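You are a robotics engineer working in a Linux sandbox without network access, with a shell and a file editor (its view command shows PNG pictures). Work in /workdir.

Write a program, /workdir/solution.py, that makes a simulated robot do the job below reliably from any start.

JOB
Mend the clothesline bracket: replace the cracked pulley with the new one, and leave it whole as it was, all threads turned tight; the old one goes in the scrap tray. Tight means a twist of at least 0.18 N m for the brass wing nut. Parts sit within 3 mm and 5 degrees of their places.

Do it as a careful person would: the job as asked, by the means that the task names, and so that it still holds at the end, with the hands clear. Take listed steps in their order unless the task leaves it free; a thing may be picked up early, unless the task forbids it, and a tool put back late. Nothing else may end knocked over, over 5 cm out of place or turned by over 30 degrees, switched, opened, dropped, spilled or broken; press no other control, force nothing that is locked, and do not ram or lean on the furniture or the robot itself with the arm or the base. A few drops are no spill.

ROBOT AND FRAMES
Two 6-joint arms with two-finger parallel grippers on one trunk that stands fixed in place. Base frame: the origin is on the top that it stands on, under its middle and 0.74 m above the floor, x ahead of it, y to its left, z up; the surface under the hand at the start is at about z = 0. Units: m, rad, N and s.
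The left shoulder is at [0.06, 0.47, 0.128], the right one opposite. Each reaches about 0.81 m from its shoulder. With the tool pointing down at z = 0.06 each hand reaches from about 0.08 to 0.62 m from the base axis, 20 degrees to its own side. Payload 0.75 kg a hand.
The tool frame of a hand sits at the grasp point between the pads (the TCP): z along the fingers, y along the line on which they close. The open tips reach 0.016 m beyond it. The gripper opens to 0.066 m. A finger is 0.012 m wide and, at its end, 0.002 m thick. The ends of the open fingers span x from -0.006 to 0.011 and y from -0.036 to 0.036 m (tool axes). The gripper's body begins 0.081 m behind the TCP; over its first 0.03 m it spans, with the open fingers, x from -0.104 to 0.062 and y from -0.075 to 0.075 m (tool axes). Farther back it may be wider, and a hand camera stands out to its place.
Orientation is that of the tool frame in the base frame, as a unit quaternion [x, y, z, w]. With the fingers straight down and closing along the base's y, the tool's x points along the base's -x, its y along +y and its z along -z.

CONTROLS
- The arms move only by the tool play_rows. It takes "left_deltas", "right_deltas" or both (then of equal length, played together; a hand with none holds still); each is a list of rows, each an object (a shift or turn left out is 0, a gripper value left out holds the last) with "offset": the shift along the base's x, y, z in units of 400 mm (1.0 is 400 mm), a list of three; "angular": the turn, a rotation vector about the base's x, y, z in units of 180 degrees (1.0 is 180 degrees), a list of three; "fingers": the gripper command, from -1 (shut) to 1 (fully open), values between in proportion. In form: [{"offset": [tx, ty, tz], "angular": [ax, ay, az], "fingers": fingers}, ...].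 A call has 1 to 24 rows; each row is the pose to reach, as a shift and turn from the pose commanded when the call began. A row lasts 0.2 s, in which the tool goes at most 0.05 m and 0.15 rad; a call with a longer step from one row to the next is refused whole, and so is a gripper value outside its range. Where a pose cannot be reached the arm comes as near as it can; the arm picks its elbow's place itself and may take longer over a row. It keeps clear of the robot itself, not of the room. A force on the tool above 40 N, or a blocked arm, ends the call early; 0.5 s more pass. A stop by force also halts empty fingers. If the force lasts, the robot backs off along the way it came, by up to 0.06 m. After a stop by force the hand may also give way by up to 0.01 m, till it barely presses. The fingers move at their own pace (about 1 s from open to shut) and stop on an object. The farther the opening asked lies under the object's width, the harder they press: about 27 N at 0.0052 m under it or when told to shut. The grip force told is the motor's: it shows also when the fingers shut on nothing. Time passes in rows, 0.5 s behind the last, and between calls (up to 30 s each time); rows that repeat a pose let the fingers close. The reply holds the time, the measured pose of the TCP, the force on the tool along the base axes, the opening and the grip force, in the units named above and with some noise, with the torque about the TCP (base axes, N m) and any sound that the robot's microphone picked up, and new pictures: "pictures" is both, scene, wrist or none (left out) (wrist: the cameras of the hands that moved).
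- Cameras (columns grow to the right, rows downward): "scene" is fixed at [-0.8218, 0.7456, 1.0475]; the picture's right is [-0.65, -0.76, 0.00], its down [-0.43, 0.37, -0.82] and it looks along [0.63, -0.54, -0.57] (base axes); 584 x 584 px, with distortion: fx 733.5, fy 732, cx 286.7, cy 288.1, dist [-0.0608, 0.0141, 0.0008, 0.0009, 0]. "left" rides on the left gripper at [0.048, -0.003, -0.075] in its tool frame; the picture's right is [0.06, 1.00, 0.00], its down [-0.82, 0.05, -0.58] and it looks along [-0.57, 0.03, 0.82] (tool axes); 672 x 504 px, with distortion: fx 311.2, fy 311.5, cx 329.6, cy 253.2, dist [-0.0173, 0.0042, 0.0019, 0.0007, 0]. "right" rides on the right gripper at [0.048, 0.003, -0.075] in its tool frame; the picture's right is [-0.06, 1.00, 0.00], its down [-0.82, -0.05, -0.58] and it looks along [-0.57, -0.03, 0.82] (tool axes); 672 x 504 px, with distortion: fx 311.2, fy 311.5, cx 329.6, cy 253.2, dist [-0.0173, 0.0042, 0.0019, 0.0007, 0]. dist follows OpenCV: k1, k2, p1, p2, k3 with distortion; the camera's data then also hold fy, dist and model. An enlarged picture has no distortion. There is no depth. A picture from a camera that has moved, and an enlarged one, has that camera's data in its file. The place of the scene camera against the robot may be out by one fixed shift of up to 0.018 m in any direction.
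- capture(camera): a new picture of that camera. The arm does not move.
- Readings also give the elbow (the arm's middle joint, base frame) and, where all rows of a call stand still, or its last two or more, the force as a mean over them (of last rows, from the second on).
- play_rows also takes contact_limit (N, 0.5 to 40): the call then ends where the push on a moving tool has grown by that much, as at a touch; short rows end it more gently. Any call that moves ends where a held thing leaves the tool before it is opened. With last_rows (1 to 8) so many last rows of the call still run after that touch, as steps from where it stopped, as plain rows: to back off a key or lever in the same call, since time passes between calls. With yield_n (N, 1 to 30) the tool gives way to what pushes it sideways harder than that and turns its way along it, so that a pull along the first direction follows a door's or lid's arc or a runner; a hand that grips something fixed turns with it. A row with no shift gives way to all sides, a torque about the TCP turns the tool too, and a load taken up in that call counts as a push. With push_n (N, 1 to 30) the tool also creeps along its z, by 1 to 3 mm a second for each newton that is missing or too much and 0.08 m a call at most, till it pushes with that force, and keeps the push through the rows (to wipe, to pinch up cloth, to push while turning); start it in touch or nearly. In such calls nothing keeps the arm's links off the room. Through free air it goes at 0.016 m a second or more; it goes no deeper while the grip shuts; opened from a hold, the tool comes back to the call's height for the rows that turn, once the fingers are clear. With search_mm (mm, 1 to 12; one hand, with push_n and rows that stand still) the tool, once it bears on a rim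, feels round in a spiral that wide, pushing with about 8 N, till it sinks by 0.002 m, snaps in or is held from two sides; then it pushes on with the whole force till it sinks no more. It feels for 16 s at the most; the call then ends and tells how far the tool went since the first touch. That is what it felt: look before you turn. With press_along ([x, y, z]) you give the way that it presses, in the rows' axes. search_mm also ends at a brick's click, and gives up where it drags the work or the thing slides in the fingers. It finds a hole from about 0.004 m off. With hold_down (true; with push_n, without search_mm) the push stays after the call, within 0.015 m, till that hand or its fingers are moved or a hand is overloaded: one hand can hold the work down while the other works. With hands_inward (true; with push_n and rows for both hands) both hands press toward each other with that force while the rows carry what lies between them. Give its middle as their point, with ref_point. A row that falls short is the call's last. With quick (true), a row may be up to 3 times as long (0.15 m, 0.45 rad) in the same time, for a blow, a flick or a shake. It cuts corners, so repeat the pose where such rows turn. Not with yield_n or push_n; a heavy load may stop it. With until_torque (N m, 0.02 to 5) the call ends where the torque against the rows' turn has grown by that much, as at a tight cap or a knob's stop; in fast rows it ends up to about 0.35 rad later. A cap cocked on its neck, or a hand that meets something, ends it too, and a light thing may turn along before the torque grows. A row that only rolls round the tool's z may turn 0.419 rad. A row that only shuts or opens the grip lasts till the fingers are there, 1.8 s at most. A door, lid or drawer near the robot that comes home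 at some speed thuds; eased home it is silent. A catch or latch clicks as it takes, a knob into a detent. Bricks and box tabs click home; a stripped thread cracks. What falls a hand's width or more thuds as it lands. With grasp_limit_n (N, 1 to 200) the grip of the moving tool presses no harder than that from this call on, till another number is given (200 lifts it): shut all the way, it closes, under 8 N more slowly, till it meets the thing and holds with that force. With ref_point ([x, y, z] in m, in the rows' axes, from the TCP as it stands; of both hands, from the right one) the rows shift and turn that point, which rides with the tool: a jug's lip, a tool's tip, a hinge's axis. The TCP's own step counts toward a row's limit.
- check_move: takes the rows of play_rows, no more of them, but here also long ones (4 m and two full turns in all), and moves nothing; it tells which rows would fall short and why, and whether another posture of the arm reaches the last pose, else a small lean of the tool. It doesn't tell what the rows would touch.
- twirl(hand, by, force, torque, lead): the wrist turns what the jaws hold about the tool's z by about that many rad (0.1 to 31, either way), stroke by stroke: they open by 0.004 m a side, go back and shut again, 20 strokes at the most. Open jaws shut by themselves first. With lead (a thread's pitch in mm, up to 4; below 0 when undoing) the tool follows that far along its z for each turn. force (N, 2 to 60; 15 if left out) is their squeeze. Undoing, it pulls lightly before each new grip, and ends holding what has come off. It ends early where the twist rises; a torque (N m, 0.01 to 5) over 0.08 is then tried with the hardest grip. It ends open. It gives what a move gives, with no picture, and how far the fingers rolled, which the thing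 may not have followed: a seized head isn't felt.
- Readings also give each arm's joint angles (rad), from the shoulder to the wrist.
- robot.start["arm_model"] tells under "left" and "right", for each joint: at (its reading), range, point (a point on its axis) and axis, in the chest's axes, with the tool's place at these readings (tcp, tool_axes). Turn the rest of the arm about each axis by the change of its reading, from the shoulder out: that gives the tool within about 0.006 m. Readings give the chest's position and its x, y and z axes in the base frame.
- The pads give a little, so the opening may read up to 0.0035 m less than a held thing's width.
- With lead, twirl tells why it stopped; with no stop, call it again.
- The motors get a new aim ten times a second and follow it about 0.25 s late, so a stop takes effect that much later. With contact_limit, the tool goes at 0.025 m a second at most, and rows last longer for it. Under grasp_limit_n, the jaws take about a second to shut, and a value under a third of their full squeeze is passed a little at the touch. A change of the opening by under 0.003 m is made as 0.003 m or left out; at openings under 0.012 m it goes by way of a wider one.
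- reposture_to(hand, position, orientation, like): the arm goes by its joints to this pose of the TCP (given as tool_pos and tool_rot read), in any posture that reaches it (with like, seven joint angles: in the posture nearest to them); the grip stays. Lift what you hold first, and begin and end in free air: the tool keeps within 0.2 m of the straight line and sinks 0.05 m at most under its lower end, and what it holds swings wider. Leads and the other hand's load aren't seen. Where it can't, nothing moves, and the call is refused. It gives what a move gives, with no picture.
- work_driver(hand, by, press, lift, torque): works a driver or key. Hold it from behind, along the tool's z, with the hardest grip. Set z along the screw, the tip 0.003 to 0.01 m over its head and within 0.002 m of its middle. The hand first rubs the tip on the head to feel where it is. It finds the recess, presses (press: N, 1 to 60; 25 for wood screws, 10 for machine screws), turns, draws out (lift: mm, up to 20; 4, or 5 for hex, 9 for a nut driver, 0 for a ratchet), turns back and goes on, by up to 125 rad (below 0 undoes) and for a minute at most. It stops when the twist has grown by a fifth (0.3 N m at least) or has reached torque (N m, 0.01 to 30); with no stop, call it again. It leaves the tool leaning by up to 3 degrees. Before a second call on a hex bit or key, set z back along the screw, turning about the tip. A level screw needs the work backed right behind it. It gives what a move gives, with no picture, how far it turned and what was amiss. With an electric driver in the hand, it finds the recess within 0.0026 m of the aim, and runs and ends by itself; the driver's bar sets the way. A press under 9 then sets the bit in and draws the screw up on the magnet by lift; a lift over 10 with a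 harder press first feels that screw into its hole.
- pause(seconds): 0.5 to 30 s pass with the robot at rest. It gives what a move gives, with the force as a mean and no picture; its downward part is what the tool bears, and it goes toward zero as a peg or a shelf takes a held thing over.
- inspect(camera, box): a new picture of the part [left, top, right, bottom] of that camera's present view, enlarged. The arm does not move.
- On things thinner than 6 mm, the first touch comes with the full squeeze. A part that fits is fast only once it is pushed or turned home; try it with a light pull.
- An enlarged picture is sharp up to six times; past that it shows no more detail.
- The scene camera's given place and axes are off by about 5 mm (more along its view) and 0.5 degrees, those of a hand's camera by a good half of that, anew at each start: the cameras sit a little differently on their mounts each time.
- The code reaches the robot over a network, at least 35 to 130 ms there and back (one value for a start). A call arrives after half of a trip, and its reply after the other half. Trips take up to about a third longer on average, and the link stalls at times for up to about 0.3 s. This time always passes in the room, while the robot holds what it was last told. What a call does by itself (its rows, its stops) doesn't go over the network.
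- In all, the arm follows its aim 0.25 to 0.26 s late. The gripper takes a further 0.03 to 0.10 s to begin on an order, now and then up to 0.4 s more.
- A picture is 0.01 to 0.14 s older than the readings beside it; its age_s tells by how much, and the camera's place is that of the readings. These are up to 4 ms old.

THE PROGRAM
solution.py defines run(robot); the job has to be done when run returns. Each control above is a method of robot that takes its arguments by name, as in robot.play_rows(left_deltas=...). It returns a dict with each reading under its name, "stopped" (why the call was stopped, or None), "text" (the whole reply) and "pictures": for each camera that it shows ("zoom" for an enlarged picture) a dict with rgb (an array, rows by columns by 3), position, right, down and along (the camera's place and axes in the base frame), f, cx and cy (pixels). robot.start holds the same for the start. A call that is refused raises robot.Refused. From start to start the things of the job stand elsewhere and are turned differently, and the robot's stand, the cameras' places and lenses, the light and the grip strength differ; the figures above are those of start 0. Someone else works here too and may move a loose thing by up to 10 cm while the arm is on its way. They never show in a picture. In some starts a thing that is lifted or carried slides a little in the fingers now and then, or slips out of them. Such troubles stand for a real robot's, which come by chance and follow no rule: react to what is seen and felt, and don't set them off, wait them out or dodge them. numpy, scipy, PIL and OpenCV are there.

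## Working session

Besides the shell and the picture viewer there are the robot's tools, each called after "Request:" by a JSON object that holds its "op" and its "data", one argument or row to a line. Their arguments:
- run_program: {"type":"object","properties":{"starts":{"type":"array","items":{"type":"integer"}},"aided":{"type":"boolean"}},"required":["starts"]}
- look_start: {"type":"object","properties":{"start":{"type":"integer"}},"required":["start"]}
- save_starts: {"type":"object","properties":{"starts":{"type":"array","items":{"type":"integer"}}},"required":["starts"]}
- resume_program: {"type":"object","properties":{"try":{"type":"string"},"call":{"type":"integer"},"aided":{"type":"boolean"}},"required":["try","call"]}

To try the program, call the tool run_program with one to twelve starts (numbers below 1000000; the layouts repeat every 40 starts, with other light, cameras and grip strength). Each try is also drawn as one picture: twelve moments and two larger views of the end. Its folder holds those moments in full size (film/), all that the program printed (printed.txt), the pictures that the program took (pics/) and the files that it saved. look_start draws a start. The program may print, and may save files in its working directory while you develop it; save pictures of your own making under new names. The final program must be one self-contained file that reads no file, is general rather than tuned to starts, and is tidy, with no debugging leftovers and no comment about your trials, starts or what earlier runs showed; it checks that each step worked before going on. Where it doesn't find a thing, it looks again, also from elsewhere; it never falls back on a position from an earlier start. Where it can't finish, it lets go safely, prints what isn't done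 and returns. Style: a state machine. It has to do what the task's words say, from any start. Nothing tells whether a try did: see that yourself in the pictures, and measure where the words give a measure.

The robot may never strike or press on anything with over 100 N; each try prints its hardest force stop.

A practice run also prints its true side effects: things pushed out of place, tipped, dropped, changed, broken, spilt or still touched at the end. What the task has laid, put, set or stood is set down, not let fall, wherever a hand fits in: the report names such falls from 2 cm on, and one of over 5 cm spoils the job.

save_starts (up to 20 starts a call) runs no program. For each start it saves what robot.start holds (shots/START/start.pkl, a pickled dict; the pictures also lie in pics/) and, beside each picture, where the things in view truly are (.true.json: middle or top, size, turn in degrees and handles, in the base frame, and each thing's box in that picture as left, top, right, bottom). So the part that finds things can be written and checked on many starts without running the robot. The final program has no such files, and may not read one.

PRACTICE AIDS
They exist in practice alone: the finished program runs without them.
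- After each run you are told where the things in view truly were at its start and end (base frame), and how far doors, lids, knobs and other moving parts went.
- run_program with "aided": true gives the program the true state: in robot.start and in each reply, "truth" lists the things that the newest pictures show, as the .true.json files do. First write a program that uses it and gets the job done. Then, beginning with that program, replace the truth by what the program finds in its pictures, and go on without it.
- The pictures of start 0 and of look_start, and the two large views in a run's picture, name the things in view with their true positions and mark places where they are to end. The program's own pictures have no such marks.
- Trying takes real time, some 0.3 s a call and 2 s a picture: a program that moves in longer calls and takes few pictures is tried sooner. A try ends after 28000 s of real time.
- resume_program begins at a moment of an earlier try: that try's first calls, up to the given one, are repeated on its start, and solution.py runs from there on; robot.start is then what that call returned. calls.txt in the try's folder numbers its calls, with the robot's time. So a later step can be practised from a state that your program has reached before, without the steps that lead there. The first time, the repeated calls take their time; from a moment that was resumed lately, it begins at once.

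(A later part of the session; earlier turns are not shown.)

Request:
{"op": "run_program", "data": {
  "starts": [41,42,45,47,49,92],
  "aided": true
}}

```text
start 41: the program ran to its end; ended at 1059 s after 585 calls; force stops 0; side effects: none; picture: runs/032_start41/film.png
truly, at the start (base frame, m): pulley middle [0.195, -0.015, 0.068], turned -90.0 degrees; pulley middle [0.233, -0.379, 0.009], turned 146.0 degrees; pulley middle [0.195, -0.195, 0.068], turned -90.0 degrees; keeper bar middle [0.195, -0.105, 0.083], turned -90.0 degrees; brass wing nut middle [0.195, -0.015, 0.099], turned -90.0 degrees; brass wing nut middle [0.195, -0.195, 0.099], turned -90.0 degrees; cracked pulley middle [0.195, -0.105, 0.068], turned -90.0 degrees; scrap tray top [0.23, 0.195, 0.004], turned -86.0 degrees; leaflet middle [0.453, -0.192, 0.133], turned -96.0 degrees; scrap tray middle [0.23, 0.195, 0.014], turned -86.0 degrees
truly, at the end (base frame, m): pulley middle [0.196, -0.015, 0.068], turned -90.0 degrees; pulley middle [0.195, -0.105, 0.068], turned 179.0 degrees; pulley middle [0.196, -0.195, 0.068], turned -90.0 degrees; keeper bar middle [0.151, -0.113, 0.005], turned -97.0 degrees; brass wing nut middle [0.092, -0.089, 0.011], turned 1.0 degrees; brass wing nut middle [0.077, -0.174, 0.011], turned 90.0 degrees; cracked pulley middle [0.236, 0.19, 0.013], turned -42.0 degrees; scrap tray top [0.23, 0.195, 0.004], turned -86.0 degrees; scrap tray middle [0.23, 0.195, 0.014], turned -86.0 degrees; leaflet middle [0.453, -0.192, 0.133], turned -96.0 degrees
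282 unscrew: DROPPED the wing nut
339 lay_aside: DROPPED the keeper bar
385 scrap: DROPPED the cracked pulley
484 mount: DROPPED the new pulley
494 mount: no hand can get at the keeper bar
503 mount: no hand can get at the keeper bar
514 mount: no hand can get at the keeper bar
525 mount: no hand can get at the keeper bar
536 mount: no hand can get at the keeper bar
547 mount: no hand can get at the keeper bar
558 mount: no hand can get at the keeper bar
569 mount: no hand can get at the keeper bar
580 mount: no hand can get at the keeper bar
585 Not done: the wing nut is not in its place; the wing nut is not in its place; the keeper bar is not in its place; a wing nut is not tight; a wing nut is not tight
calls 585 time 1058.5

start 42: the program ran to its end; ended at 890 s after 432 calls; force stops 8, the hardest at 57 N; side effects: none; picture: runs/032_start42/film.png
truly, at the start (base frame, m): pulley middle [0.195, -0.015, 0.068], turned -90.0 degrees; pulley middle [0.179, -0.377, 0.009], turned 133.0 degrees; pulley middle [0.195, -0.195, 0.068], turned -90.0 degrees; keeper bar middle [0.195, -0.105, 0.083], turned -90.0 degrees; brass wing nut middle [0.195, -0.015, 0.099], turned -90.0 degrees; brass wing nut middle [0.195, -0.195, 0.099], turned -90.0 degrees; cracked pulley middle [0.195, -0.105, 0.068], turned -90.0 degrees; scrap tray top [0.23, 0.195, 0.004], turned -86.0 degrees; leaflet middle [0.419, -0.163, 0.133], turned -83.0 degrees; scrap tray middle [0.23, 0.195, 0.014], turned -86.0 degrees
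truly, at the end (base frame, m): pulley middle [0.195, -0.015, 0.068], turned -90.0 degrees; pulley middle [0.179, -0.377, 0.009], turned 133.0 degrees; pulley middle [0.195, -0.195, 0.068], turned -91.0 degrees; keeper bar middle [0.195, -0.105, 0.083], turned -90.0 degrees; brass wing nut middle [0.195, -0.015, 0.099], turned -90.0 degrees; brass wing nut middle [0.263, -0.175, 0.007], turned 53.0 degrees; cracked pulley middle [0.195, -0.105, 0.068], turned -90.0 degrees; scrap tray top [0.23, 0.195, 0.004], turned -86.0 degrees; leaflet middle [0.419, -0.163, 0.133], turned -83.0 degrees; scrap tray middle [0.23, 0.195, 0.014], turned -86.0 degrees
158 unscrew: DROPPED the wing nut
189 lay_aside: the right arm fell short: stopped in row 4 (right hand): the force on the tool passed its limit at 40 N (the readings are from after the stop); the commanded pose is now the measured one
221 lay_aside: the right arm fell short: stopped in row 3 (right hand): the force on the tool passed its limit at 47 N (the readings are from after the stop); the commanded pose is now the measured one
253 lay_aside: the right arm fell short: stopped in row 3 (right hand): the force on the tool passed its limit at 44 N (the readings are from after the stop); the commanded pose is now the measured one
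284 lay_aside: the right arm fell short: stopped in row 3 (right hand): the force on the tool passed its limit at 45 N (the readings are from after the stop); the commanded pose is now the measured one
318 lay_aside: the right arm fell short: stopped in row 3 (right hand): the force on the tool passed its limit at 45 N (the readings are from after the stop); the commanded pose is now the measured one
332 lay_aside: no hand can get at the wing nut
363 lay_aside: the right arm fell short: stopped in row 3 (right hand): the force on the tool passed its limit at 45 N (the readings are from after the stop); the commanded pose is now the measured one
394 lay_aside: the right arm fell short: stopped in row 3 (right hand): the force on the tool passed its limit at 49 N (the readings are from after the stop); the commanded pose is now the measured one
426 lay_aside: the right arm fell short: stopped in row 3 (right hand): the force on the tool passed its limit at 57 N (the readings are from after the stop); the commanded pose is now the measured one
432 Not done: the wing nut is not in its place; the new pulley is not in its place; a wing nut is not tight; the cracked pulley is not in the scrap tray
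calls 432 time 889.5

start 45: the program ran to its end; ended at 1319 s after 652 calls; force stops 9, the hardest at 44 N; side effects: none; picture: runs/032_start45/film.png
truly, at the start (base frame, m): pulley middle [0.195, -0.015, 0.068], turned -90.0 degrees; pulley middle [0.312, -0.244, 0.009], turned 135.0 degrees; pulley middle [0.195, -0.195, 0.068], turned -90.0 degrees; keeper bar middle [0.195, -0.105, 0.083], turned -90.0 degrees; brass wing nut middle [0.195, -0.015, 0.099], turned -90.0 degrees; brass wing nut middle [0.195, -0.195, 0.099], turned -90.0 degrees; cracked pulley middle [0.195, -0.105, 0.068], turned -90.0 degrees; scrap tray top [0.23, 0.195, 0.004], turned -86.0 degrees; leaflet middle [0.487, 0.026, 0.133], turned -85.0 degrees; scrap tray middle [0.23, 0.195, 0.014], turned -86.0 degrees
truly, at the end (base frame, m): pulley middle [0.195, -0.016, 0.068], turned -90.0 degrees; pulley middle [0.312, -0.244, 0.009], turned 135.0 degrees; pulley middle [0.195, -0.195, 0.068], turned -90.0 degrees; keeper bar middle [0.195, -0.105, 0.083], turned -90.0 degrees; brass wing nut middle [0.138, 0.025, 0.007], turned -69.0 degrees; brass wing nut middle [0.095, -0.152, 0.011], turned 0.0 degrees; cracked pulley middle [0.195, -0.105, 0.068], turned -90.0 degrees; scrap tray top [0.23, 0.195, 0.004], turned -86.0 degrees; scrap tray middle [0.23, 0.195, 0.014], turned -86.0 degrees
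153 unscrew: DROPPED the wing nut
330 unscrew: DROPPED the wing nut
368 lay_aside: the left arm fell short: stopped in row 3 (left hand): the force on the tool passed its limit at 44 N (the readings are from after the stop); the commanded pose is now the measured one
402 lay_aside: the left arm fell short: stopped in row 3 (left hand): the force on the tool passed its limit at 42 N (the readings are from after the stop); the commanded pose is now the measured one
452 lay_aside: the left arm fell short: stopped in row 4 (left hand): the force on the tool passed its limit at 43 N (the readings are from after the stop); the commanded pose is now the measured one
478 lay_aside: the left arm fell short: stopped in row 4 (left hand): the force on the tool passed its limit at 40 N (the readings are from after the stop); the commanded pose is now the measured one
508 lay_aside: the left arm fell short: stopped in row 6 (left hand): the force on the tool passed its limit at 40 N (the readings are from after the stop); the commanded pose is now the measured one
544 lay_aside: the left arm fell short: stopped in row 3 (left hand): the force on the tool passed its limit at 40 N (the readings are from after the stop); the commanded pose is now the measured one
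582 lay_aside: the left arm fell short: stopped in row 4 (left hand): the force on the tool passed its limit at 41 N (the readings are from after the stop); the commanded pose is now the measured one
611 lay_aside: the left arm fell short: stopped in row 3 (left hand): the force on the tool passed its limit at 43 N (the readings are from after the stop); the commanded pose is now the measured one
647 lay_aside: the left arm fell short: stopped in row 4 (left hand): the force on the tool passed its limit at 43 N (the readings are from after the stop); the commanded pose is now the measured one
652 Not done: the wing nut is not in its place; the wing nut is not in its place; the new pulley is not in its place; a wing nut is not tight; a wing nut is not tight; the cracked pulley is not in the scrap tray
calls 652 time 1318.8

start 47: the program ran to its end; ended at 865 s after 482 calls; force stops 7, the hardest at 54 N; side effects: none; picture: runs/032_start47/film.png
truly, at the start (base frame, m): pulley middle [0.195, -0.015, 0.068], turned -90.0 degrees; pulley middle [0.171, -0.364, 0.009], turned 41.0 degrees; pulley middle [0.195, -0.195, 0.068], turned -90.0 degrees; keeper bar middle [0.195, -0.105, 0.083], turned -90.0 degrees; brass wing nut middle [0.195, -0.015, 0.099], turned -90.0 degrees; brass wing nut middle [0.195, -0.195, 0.099], turned -90.0 degrees; cracked pulley middle [0.195, -0.105, 0.068], turned -90.0 degrees; scrap tray top [0.23, 0.195, 0.004], turned -86.0 degrees; leaflet middle [0.52, -0.047, 0.133], turned -106.0 degrees; scrap tray middle [0.23, 0.195, 0.014], turned -86.0 degrees
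truly, at the end (base frame, m): pulley middle [0.195, -0.015, 0.068], turned -90.0 degrees; pulley middle [0.171, -0.364, 0.009], turned 41.0 degrees; pulley middle [0.195, -0.195, 0.068], turned -90.0 degrees; keeper bar middle [0.195, -0.105, 0.083], turned -90.0 degrees; brass wing nut middle [0.195, -0.015, 0.099], turned -90.0 degrees; brass wing nut middle [0.283, -0.201, 0.006], turned 27.0 degrees; cracked pulley middle [0.195, -0.105, 0.068], turned -90.0 degrees; scrap tray top [0.23, 0.195, 0.004], turned -86.0 degrees; scrap tray middle [0.23, 0.195, 0.014], turned -86.0 degrees
164 unscrew: DROPPED the wing nut
184 lay_aside: the right arm fell short: stopped in row 5 (right hand): the force on the tool passed its limit at 54 N (the readings are from after the stop); the commanded pose is now the measured one
205 lay_aside: no hand can get at the wing nut
256 lay_aside: the right arm fell short: stopped in row 2 (right hand): the force on the tool passed its limit at 49 N (the readings are from after the stop); the commanded pose is now the measured one
301 lay_aside: the right arm fell short: stopped in row 5 (right hand): the force on the tool passed its limit at 47 N (the readings are from after the stop); the commanded pose is now the measured one
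333 lay_aside: the right arm fell short: stopped in row 14 (right hand): the force on the tool passed its limit at 40 N (the readings are from after the stop); the commanded pose is now the measured one
361 lay_aside: the right arm fell short: stopped in row 4 (right hand): the force on the tool passed its limit at 40 N (the readings are from after the stop); the commanded pose is now the measured one
390 lay_aside: no hand can get at the wing nut
430 lay_aside: the right arm fell short: stopped in row 3 (right hand): the force on the tool passed its limit at 46 N (the readings are from after the stop); the commanded pose is now the measured one
476 lay_aside: the right arm fell short: stopped in row 4 (right hand): the force on the tool passed its limit at 40 N (the readings are from after the stop); the commanded pose is now the measured one
482 Not done: the wing nut is not in its place; the new pulley is not in its place; a wing nut is not tight; the cracked pulley is not in the scrap tray
calls 482 time 865.1

start 49: the program ran to its end; ended at 1178 s after 541 calls; force stops 7, the hardest at 54 N; side effects: none; picture: runs/032_start49/film.png
truly, at the start (base frame, m): pulley middle [0.195, -0.015, 0.068], turned -90.0 degrees; pulley middle [0.099, -0.153, 0.009], turned 137.0 degrees; pulley middle [0.195, -0.195, 0.068], turned -90.0 degrees; keeper bar middle [0.195, -0.105, 0.083], turned -90.0 degrees; brass wing nut middle [0.195, -0.015, 0.099], turned -90.0 degrees; brass wing nut middle [0.195, -0.195, 0.099], turned -90.0 degrees; cracked pulley middle [0.195, -0.105, 0.068], turned -90.0 degrees; scrap tray top [0.23, 0.195, 0.004], turned -86.0 degrees; leaflet middle [0.49, -0.16, 0.133], turned -71.0 degrees; scrap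 tray middle [0.23, 0.195, 0.014], turned -86.0 degrees
truly, at the end (base frame, m): pulley middle [0.195, -0.015, 0.068], turned -90.0 degrees; pulley middle [0.099, -0.153, 0.009], turned 137.0 degrees; pulley middle [0.195, -0.195, 0.068], turned -90.0 degrees; keeper bar middle [0.195, -0.105, 0.083], turned -90.0 degrees; brass wing nut middle [0.112, 0.027, 0.007], turned -119.0 degrees; brass wing nut middle [0.314, -0.315, 0.011], turned 90.0 degrees; cracked pulley middle [0.195, -0.105, 0.068], turned -90.0 degrees; scrap tray top [0.23, 0.195, 0.004], turned -86.0 degrees; scrap tray middle [0.23, 0.195, 0.014], turned -86.0 degrees; leaflet middle [0.49, -0.16, 0.133], turned -71.0 degrees
292 unscrew: DROPPED the wing nut
302 lay_aside: no hand can get at the wing nut
324 lay_aside: no hand can get at the wing nut
352 lay_aside: the left arm fell short: stopped in row 3 (left hand): the force on the tool passed its limit at 42 N (the readings are from after the stop); the commanded pose is now the measured one
382 lay_aside: the left arm fell short: stopped in row 1 (left hand): the force on the tool passed its limit at 40 N (the readings are from after the stop); the commanded pose is now the measured one
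415 lay_aside: the left arm fell short: stopped in row 4 (left hand): the force on the tool passed its limit at 43 N (the readings are from after the stop); the commanded pose is now the measured one
450 lay_aside: the left arm fell short: stopped in row 1 (left hand): the force on the tool passed its limit at 54 N (the readings are from after the stop); the commanded pose is now the measured one
479 lay_aside: the left arm fell short: stopped in row 3 (left hand): the force on the tool passed its limit at 41 N (the readings are from after the stop); the commanded pose is now the measured one
507 lay_aside: the left arm fell short: stopped in row 2 (left hand): the force on the tool passed its limit at 45 N (the readings are from after the stop); the commanded pose is now the measured one
536 lay_aside: the left arm fell short: stopped in row 3 (left hand): the force on the tool passed its limit at 41 N (the readings are from after the stop); the commanded pose is now the measured one
541 Not done: the wing nut is not in its place; the wing nut is not in its place; the new pulley is not in its place; a wing nut is not tight; a wing nut is not tight; the cracked pulley is not in the scrap tray
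calls 541 time 1177.7

start 92: the program ran to its end; ended at 1689 s after 746 calls; force stops 6, the hardest at 46 N; side effects: none; picture: runs/032_start92/film.png
truly, at the start (base frame, m): pulley middle [0.295, -0.015, 0.068], turned -90.0 degrees; pulley middle [0.263, -0.407, 0.009], turned -49.0 degrees; pulley middle [0.295, -0.195, 0.068], turned -90.0 degrees; keeper bar middle [0.295, -0.105, 0.083], turned -90.0 degrees; brass wing nut middle [0.295, -0.015, 0.099], turned -90.0 degrees; brass wing nut middle [0.295, -0.195, 0.099], turned -90.0 degrees; cracked pulley middle [0.295, -0.105, 0.068], turned -90.0 degrees; scrap tray top [0.33, 0.195, 0.004], turned -86.0 degrees; scrap tray middle [0.33, 0.195, 0.014], turned -86.0 degrees; leaflet middle [0.593, -0.068, 0.133], turned -82.0 degrees
truly, at the end (base frame, m): pulley middle [0.295, -0.015, 0.068], turned -85.0 degrees; pulley middle [0.263, -0.407, 0.009], turned -49.0 degrees; pulley middle [0.295, -0.195, 0.068], turned -90.0 degrees; keeper bar middle [0.294, -0.105, 0.083], turned -90.0 degrees; brass wing nut middle [0.344, -0.055, 0.007], turned 138.0 degrees; brass wing nut middle [0.201, -0.162, 0.011], turned 0.0 degrees; cracked pulley middle [0.295, -0.105, 0.068], turned -90.0 degrees; scrap tray top [0.33, 0.195, 0.004], turned -86.0 degrees; scrap tray middle [0.33, 0.195, 0.014], turned -86.0 degrees
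179 unscrew: DROPPED the wing nut
212 lay_aside: the fingers missed the wing nut (opening 0.0173)
421 unscrew: DROPPED the wing nut
457 lay_aside: the right arm fell short: stopped in row 5 (right hand): the arm was blocked (hand on something outside); the commanded pose is now the measured one
496 lay_aside: the right arm fell short: stopped in row 1 (right hand): the force on the tool passed its limit at 46 N (the readings are from after the stop); the commanded pose is now the measured one
558 lay_aside: the left arm fell short: stopped in row 1 (left hand): the force on the tool passed its limit at 46 N (the readings are from after the stop); the commanded pose is now the measured one
586 lay_aside: the right arm fell short: stopped in row 4 (right hand): the force on the tool passed its limit at 42 N (the readings are from after the stop); the commanded pose is now the measured one
611 lay_aside: the right arm fell short: stopped in row 3 (right hand): the force on the tool passed its limit at 43 N (the readings are from after the stop); the commanded pose is now the measured one
658 lay_aside: no hand can get at the wing nut
685 lay_aside: the wing nut is not where it was
717 lay_aside: the right arm fell short: stopped in row 6 (right hand): the force on the tool passed its limit at 40 N (the readings are from after the stop); the commanded pose is now the measured one
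741 lay_aside: the right arm fell short: stopped in row 3 (right hand): the force on the tool passed its limit at 40 N (the readings are from after the stop); the commanded pose is now the measured one
746 Not done: the wing nut is not in its place; the wing nut is not in its place; the new pulley is not in its place; a wing nut is not tight; a wing nut is not tight; the cracked pulley is not in the scrap tray
calls 746 time 1688.5
```

```bash
cd /workdir/runs/032_start42; awk -v a=158 -v b=190 '$1>=a && $1<=b' dbg.txt | cut -c1-235 | grep -v "check:"; cd ../032_start45; echo;  awk -v a=153 -v b=215 '$1>=a && $1<=b' dbg.txt | cut -c1-215 | grep -v "check:\|align"; echo; awk -v a=345 -v b=369 '$1>=a && $1<=b' dbg.txt | cut -c1-215 | grep -v "check:\|align"
```

```text
 158  321.4 ## unscrew: DROPPED the wing nut
 160  324.1    rise in tool axes [1.6, 0.9, -43.0] F [0.6, 0.2, -3.2]
 160  324.1 ## find wing nut
 162  324.1   route right [[201, -190, 210], [200, -194, 210], [200, -194, 200]] 0.3s
 166  330.4    align right True ['0.98/325'] [-0.8, -0.3, -0.2] [-0.3, 0.5, -0.1]
 166  330.4   search wing nut True astray 0.31/13 [262.5, -168.7, 2.8] y-132 t82.7 TRUE [263.0, -175.0, 7.0] y53 t90 err [7.2, -0.7, -2.9]
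 168  330.4   route right [[201, -194, 210], [263, -169, 210], [262, -169, 103]] 0.5s
 172  345.5    align right True ['0.98/199'] [0.2, -0.9, -0.0] [0.0, -0.0, -0.0]
 172  345.5   search wing nut True astray 0.18/20 [263.0, -169.5, 1.3] y-133 t77.3 TRUE [263.0, -175.0, 7.0] y53 t90 err [7.6, -1.3, -3.4]
 172  345.5 ## lay_aside wing nut
 173  345.5  plan transfer right 16.58 [271.7, -176.7, 18.3] y-43 t2.0 [0. 0. 1.] 0.1s
 174  345.5   route right [[263, -169, 330], [272, -177, 330], [272, -177, 93]] 1.1s
 178  363.8    align right True ['0.89/163'] [2.4, -1.5, 0.3] [0.3, -0.3, 0.3]
 178  363.8   follow wing nut True ['0.88/73', '0.84/69'] [260.1, -168.2, 4.3] y-127 t93.7 d [-2.8, 1.2, 3.0] tool [-11.9, -0.3, 93.8] TRUE [263.0, -175.0, 7.0] y53 t90 err [5.6, 0.6, -3.4]
 178  363.8 ## lay_aside wing nut
 180  363.8  plan transfer right 10.13 [270.0, -179.5, 17.2] y-33 t19.3 [ 0.06 -0.33  0.94] 0.1s
 181  363.8   route right [[273, -174, 300], [274, -204, 300], [274, -204, 88]] 0.7s
 185  370.8    align right False ['0.61/93', '0.61/93'] [0.0, 0.0, 0.0] [0.0, 0.0, 0.0]
 185  370.8   follow wing nut True ['0.81/68', '0.82/70'] [260.7, -168.1, 5.8] y-127 t97.5 d [0.5, 0.2, 1.6] tool [-12.8, 0.1, 93.2] TRUE [263.0, -175.0, 7.0] y53 t90 err [6.3, 1.1, -2.6]
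 186  375.4    settle 1 [272.7, -189.5, 44.9] y-31 t24.3 [-1.3, -0.9, -1.2] F [1.3, -0.6, -1.6]
 187  375.4    align right False ['0.24/54'] [0.0, 0.0, 0.0] [0.0, 0.0, 0.0]
 187  375.4   follow wing nut True ['0.92/97', '0.90/95'] [260.5, -167.0, 4.8] y-126 t96.1 d [-0.2, 1.0, -1.0] tool [-10.9, -3.3, 46.2] TRUE [263.0, -175.0, 7.0] y53 t90 err [6.1, 2.0, -3.3]
 189  380.9    play right 14 {} [263.3, -178.0, 23.5] F [-1.7, -2.7, -0.3] Tz 0.01 w 0.05 ['stopped in row 4 (right hand): the force on the tool passed its limit at 40 N (the readings are from after the']
 189  380.9 ## lay_aside: the right arm fell short: stopped in row 4 (right hand): the force on the tool passed its limit at 40 N (the readings are from after the stop); the commanded pose is now the measured one

 153  313.7 ## unscrew: DROPPED the wing nut
 155  316.5    rise in tool axes [1.3, 1.1, -44.8] F [-0.6, 0.0, -3.0]
 155  316.5 ## find wing nut
 157  316.5   route right [[194, -189, 191], [193, -191, 200], [193, -191, 200]] 0.4s
 159  321.1   search wing nut True seat 0.22/19 [196.5, -192.9, 90.6] y-115 t3.2 TRUE [195.0, -195.0, 105.0] y64 t0 err [1.1, 1.6, -3.9]
 161  321.1   route right [[193, -190, 200], [196, -193, 191], [196, -193, 191]] 0.2s
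 163  331.2   search wing nut True seat 0.14/12 [195.8, -193.2, 92.2] y-116 t0.6 TRUE [195.0, -195.0, 105.0] y64 t0 err [0.7, 1.9, -2.3]
 163  331.2 ## unscrew wing nut
 164  331.2  plan strokes right 2.67 [197.5, -193.3, 108.0] y-180 t0.0 [0. 0. 1.] 1.0s
 165  331.2   route right [[196, -193, 191], [198, -193, 183], [198, -193, 183]] 0.3s
 167  344.3   follow wing nut True ['0.95/74', '0.95/74'] [195.6, -193.1, 92.6] y-115 t0.5 d [-0.2, 0.1, 0.4] tool [1.9, -0.6, 93.3] TRUE [195.0, -195.0, 105.0] y64 t0 err [0.6, 2.0, -1.9]
 169  350.1    settle 1 [196.6, -191.0, 138.6] y-115 t0.0 [0.5, 0.0, 0.8] F [-0.1, 1.4, 0.2]
 170  350.1   follow wing nut True ['1.00/102', '1.00/101'] [195.0, -193.1, 94.5] y-116 t0.8 d [-0.6, -0.1, 1.9] tool [1.2, 2.6, 44.9] TRUE [195.0, -195.0, 105.0] y64 t0 err [-0.1, 2.0, -0.0]
 173  361.4    settle 3 [196.0, -191.0, 114.5] y-116 t0.0 [-0.4, 0.9, 0.0] F [-0.6, 1.1, 0.7]
 174  361.4   follow wing nut True ['0.98/117', '0.98/117'] [194.9, -193.4, 94.9] y-115 t0.9 d [-0.1, -0.3, 0.4] tool [2.4, -0.6, 19.7] TRUE [195.0, -195.0, 105.0] y64 t0 err [-0.2, 1.7, 0.4]
 176  364.9    twist 0.46 Tz -0.16 F [-0.2, -1.1, -0.8] w 0.0126 j7 -0.43
 177  365.8    shift [0.0, 0.0, 7.0] -> [-0.4, -0.8, 2.3] F [0.3, 2.7, -5.2] w 0.0126 True
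 178  366.6    shift [0.0, 0.0, 4.0] -> [0.0, 0.3, 3.2] F [1.1, 1.7, -4.6] w 0.0126 True
 179  367.4    shift [0.0, 0.0, 4.0] -> [-0.6, -1.3, 3.9] F [-1.2, -0.4, -4.0] w 0.0126 True
 180  369.2    play right 5 {'contact_limit': 22} [193.2, -188.3, 153.0] F [-1.6, 0.6, -3.4] Tz -0.01 w 0.0126 
 180  369.2    shift [0.0, 0.0, 30.0] -> [0.8, 2.1, 29.7] F [-1.6, 0.6, -3.4] w 0.0126 True
 181  369.2   hold wing nut True ['0.81/89'] [0.8, -0.0, 22.3] y22 t8.6 w 0.0126 at [194.3, -193.2, 132.5] y-111 t9.6 TRUE [195.0, -195.0, 144.0] y67 t1 err [-0.4, 3.5, -1.2]
 182  369.2  plan put right 0.45 [92.2, -151.4, 22.2] y-158 t8.6 [0. 0. 1.] 0.1s
 183  369.2   route right [[194, -191, 160], [92, -151, 150], [92, -151, 72]] 0.5s
 186  374.7   hold wing nut True ['0.95/113'] [1.1, -0.0, 20.8] y23 t1.7 w 0.0126 at [96.6, -150.2, 55.7] y179 t8.3 TRUE [95.0, -155.0, 67.0] y-1 t9 err [0.1, 4.5, -0.9]
 188  382.2    settle 2 [95.2, -150.7, 54.9] y-156 t1.7 [-0.1, 0.1, -0.4] F [0.5, 0.6, -0.6]
 189  386.1    settle 1 [95.2, -150.7, 24.9] y-156 t1.7 [0.5, -0.0, 0.8] F [0.4, 1.0, -0.5]
 190  387.3    shift [-0.0, -0.0, -8.0] -> [-0.4, 2.2, -4.2] F [-0.1, 0.5, 1.7] w 0.0126 True
 191  388.9    play right 7 {'contact_limit': 1} [93.6, -146.1, 19.3] F [0.5, 2.1, 1.1] Tz 0.02 w 0.0126 ['stopped in row 4 (right hand): the force on the tool changed by as much as was asked; the commanded pose now
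 191  388.9    shift [-0.0, -0.0, -6.0] -> [0.2, 0.6, -1.7] F [0.5, 2.1, 1.1] w 0.0126 False
 193  391.9    rise in tool axes [-0.6, -2.0, -49.2] F [-0.5, -0.5, -4.6]
 194  391.9   follow wing nut True ['0.99/86', '0.99/86'] [95.5, -148.8, -0.9] y-179 t0.8 d [0.5, -1.0, 0.2] tool [1.1, 2.1, 69.9] TRUE [95.0, -152.0, 11.0] y0 t0 err [0.5, 3.4, -1.4]
 194  391.9 ## unscrew wing nut
 195  391.9  plan strokes right 2.89 [196.0, -13.2, 108.0] y-180 t0.0 [0. 0. 1.] 0.9s
 196  391.9   route right [[96, -148, 90], [196, -13, 183], [196, -13, 183]] 0.2s
 199  396.8   follow wing nut True ['0.86/74', '0.86/74'] [194.2, -10.6, 86.9] y90 t0.3 d [0.3, -0.0, -1.1] tool [-2.2, -2.9, 94.6] TRUE [195.0, -15.0, 99.0] y-90 t0 err [-0.8, 4.4, -1.6]
 203  409.8    settle 3 [194.2, -12.9, 134.0] y90 t0.0 [-0.1, -1.1, 0.3] F [-1.1, -4.4, -2.6]
 204  409.8   follow wing nut True ['0.96/99', '0.95/97'] [194.0, -10.6, 88.8] y91 t0.1 d [-0.2, 0.1, 2.0] tool [2.8, -1.8, 46.4] TRUE [195.0, -15.0, 99.0] y-90 t0 err [-1.0, 4.3, 0.3]
 207  421.0    settle 3 [194.0, -12.9, 108.8] y91 t0.0 [0.6, -0.8, -1.7] F [1.0, 1.5, -0.3]
 208  421.0   follow wing nut True ['0.99/120', '0.99/120'] [194.0, -10.4, 89.0] y91 t0.4 d [0.0, 0.3, 0.2] tool [3.1, -1.5, 18.2] TRUE [195.0, -15.0, 99.0] y-90 t0 err [-1.0, 4.6, 0.5]
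 211  431.8    settle 3 [194.0, -12.7, 109.0] y91 t0.0 [-0.1, -0.1, -0.6] F [0.9, 2.7, 0.4]
 212  431.8   follow wing nut True ['0.97/117', '0.97/117'] [193.9, -10.3, 89.1] y90 t0.2 d [-0.1, 0.1, 0.1] tool [2.2, -1.1, 19.8] TRUE [195.0, -15.0, 99.0] y-90 t0 err [-1.1, 4.7, 0.6]
 214  439.5    twist 3.14 Tz -0.12 F [-1.0, -5.9, 0.4] w 0.0126 j7 -0.26

 350  723.6  plan transfer left 9.37 [135.1, 44.5, 22.0] y-155 t26.7 [0. 0. 1.] 0.3s
 351  723.6   route right [[124, 31, 108], [250, -400, 300], [250, -400, 300]] 0.4s
 353  738.1   route left [[237, 404, 306], [135, 45, 150], [135, 45, 97]] 0.5s
 356  743.2   follow wing nut True ['0.93/89', '0.94/90'] [123.2, 30.2, 7.0] y-64 t84.1 d [0.0, -1.4, -1.9] tool [20.5, 32.1, 88.3] TRUE [137.0, 31.0, 7.0] y-62 t90 err [-4.7, 4.4, 1.1]
 358  751.3    settle 2 [133.3, 44.3, 49.5] y-152 t31.6 [-0.3, -0.4, 0.8] F [0.8, -2.0, -1.1]
 359  751.3   follow wing nut True ['0.80/90', '0.81/92'] [124.4, 28.9, 7.3] y-60 t86.5 d [1.2, -1.3, 0.3] tool [17.2, 14.5, 40.6] TRUE [137.0, 31.0, 7.0] y-62 t90 err [-3.6, 3.2, 1.0]
 362  762.8    settle 3 [136.2, 40.7, 21.6] y-150 t17.3 [0.1, -1.0, 4.9] F [-2.2, 8.6, 14.8]
 363  762.8   follow wing nut True ['0.78/109', '0.77/108'] [123.5, 29.4, 7.9] y-61 t86.2 d [-0.9, 0.4, 0.6] tool [16.5, 3.5, 18.4] TRUE [137.0, 31.0, 7.0] y-62 t90 err [-4.4, 3.6, 1.6]
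 365  770.2    play left 14 {} [132.1, 25.5, 28.6] F [-1.6, 10.0, 24.7] Tz -0.13 w 0.0504 
 366  773.6    play left 14 {} [132.3, 25.5, 28.5] F [-1.3, 11.8, 26.8] Tz -0.19 w 0.0504 
 366  773.6    settle 3 [135.4, 41.0, 22.3] y-151 t17.6 [0.4, -1.8, 4.5] F [-1.3, 11.8, 26.8]
 367  773.6   follow wing nut True ['0.77/108', '0.76/107'] [123.4, 29.0, 8.2] y-60 t87.1 d [-0.1, -0.4, 0.2] tool [16.1, 3.3, 18.3] TRUE [137.0, 31.0, 7.0] y-62 t90 err [-4.6, 3.3, 1.7]
 368  775.5    play left 14 {} [133.0, 25.5, 28.3] F [-0.4, 0.0, 3.8] Tz -0.06 w 0.0504 ['stopped in row 3 (left hand): the force on the tool passed its limit at 44 N (the readings are from after the ']
 368  775.5 ## lay_aside: the left arm fell short: stopped in row 3 (left hand): the force on the tool passed its limit at 44 N (the readings are from after the stop); the commanded pose is now the measured one
```

```bash
cd /workdir/dev; ls; cat build.sh; wc -l src/*.py; diff -r src src_ctx7a | wc -l
```

```text
a0.py
a1.py
am0.py
br0.py
build.sh
cal0.py
col0.py
col1.py
dev_drop.py
dev_drop2.py
dev_tail.py
e1.py
e10.py
e11.py
e12.py
e13.py
e14.py
e15.py
e16.py
e17.py
e2.py
e3.py
e4.py
e5.py
e6.py
e7.py
e8.py
e9.py
ed.py
exp_a.py
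fing.py
fr0.py
gains.pkl
kin0.py
last.sh
m0.py
m1.py
mkdrop.sh
mont.py
mounts.pkl
poses.pkl
r1.py
r2.py
rec.py
scan.py
src
src_ctx4
src_ctx6a
src_ctx7a
sup.py
t1.py
t10.py
t11.py
t12.py
t2.py
t3.py
t4.py
t5.py
t6.py
t7.py
t8.py
t9.py
tight.py
tv.py
vis0.py
xlib.py
#!/bin/bash
# build.sh [final | SAVE_ALL level]
cd /workdir/dev
if [ "$1" = final ]; then cat src/*.py > ../solution.py; else cat src/*.py dev_tail.py | sed "s/^SAVE_ALL = 0/SAVE_ALL = ${1:-0}/; s/^MAX_TROUBLES = 5/MAX_TROUBLES = ${2:-5}/" > ../solution.py; fi
python3 -m py_compile ../solution.py && wc -l ../solution.py
   95 src/00_head.py
  131 src/10_shapes.py
  215 src/20_sight.py
  223 src/30_arm.py
  267 src/40_room.py
  181 src/50_plan.py
  479 src/60_job.py
 1591 total
254
```

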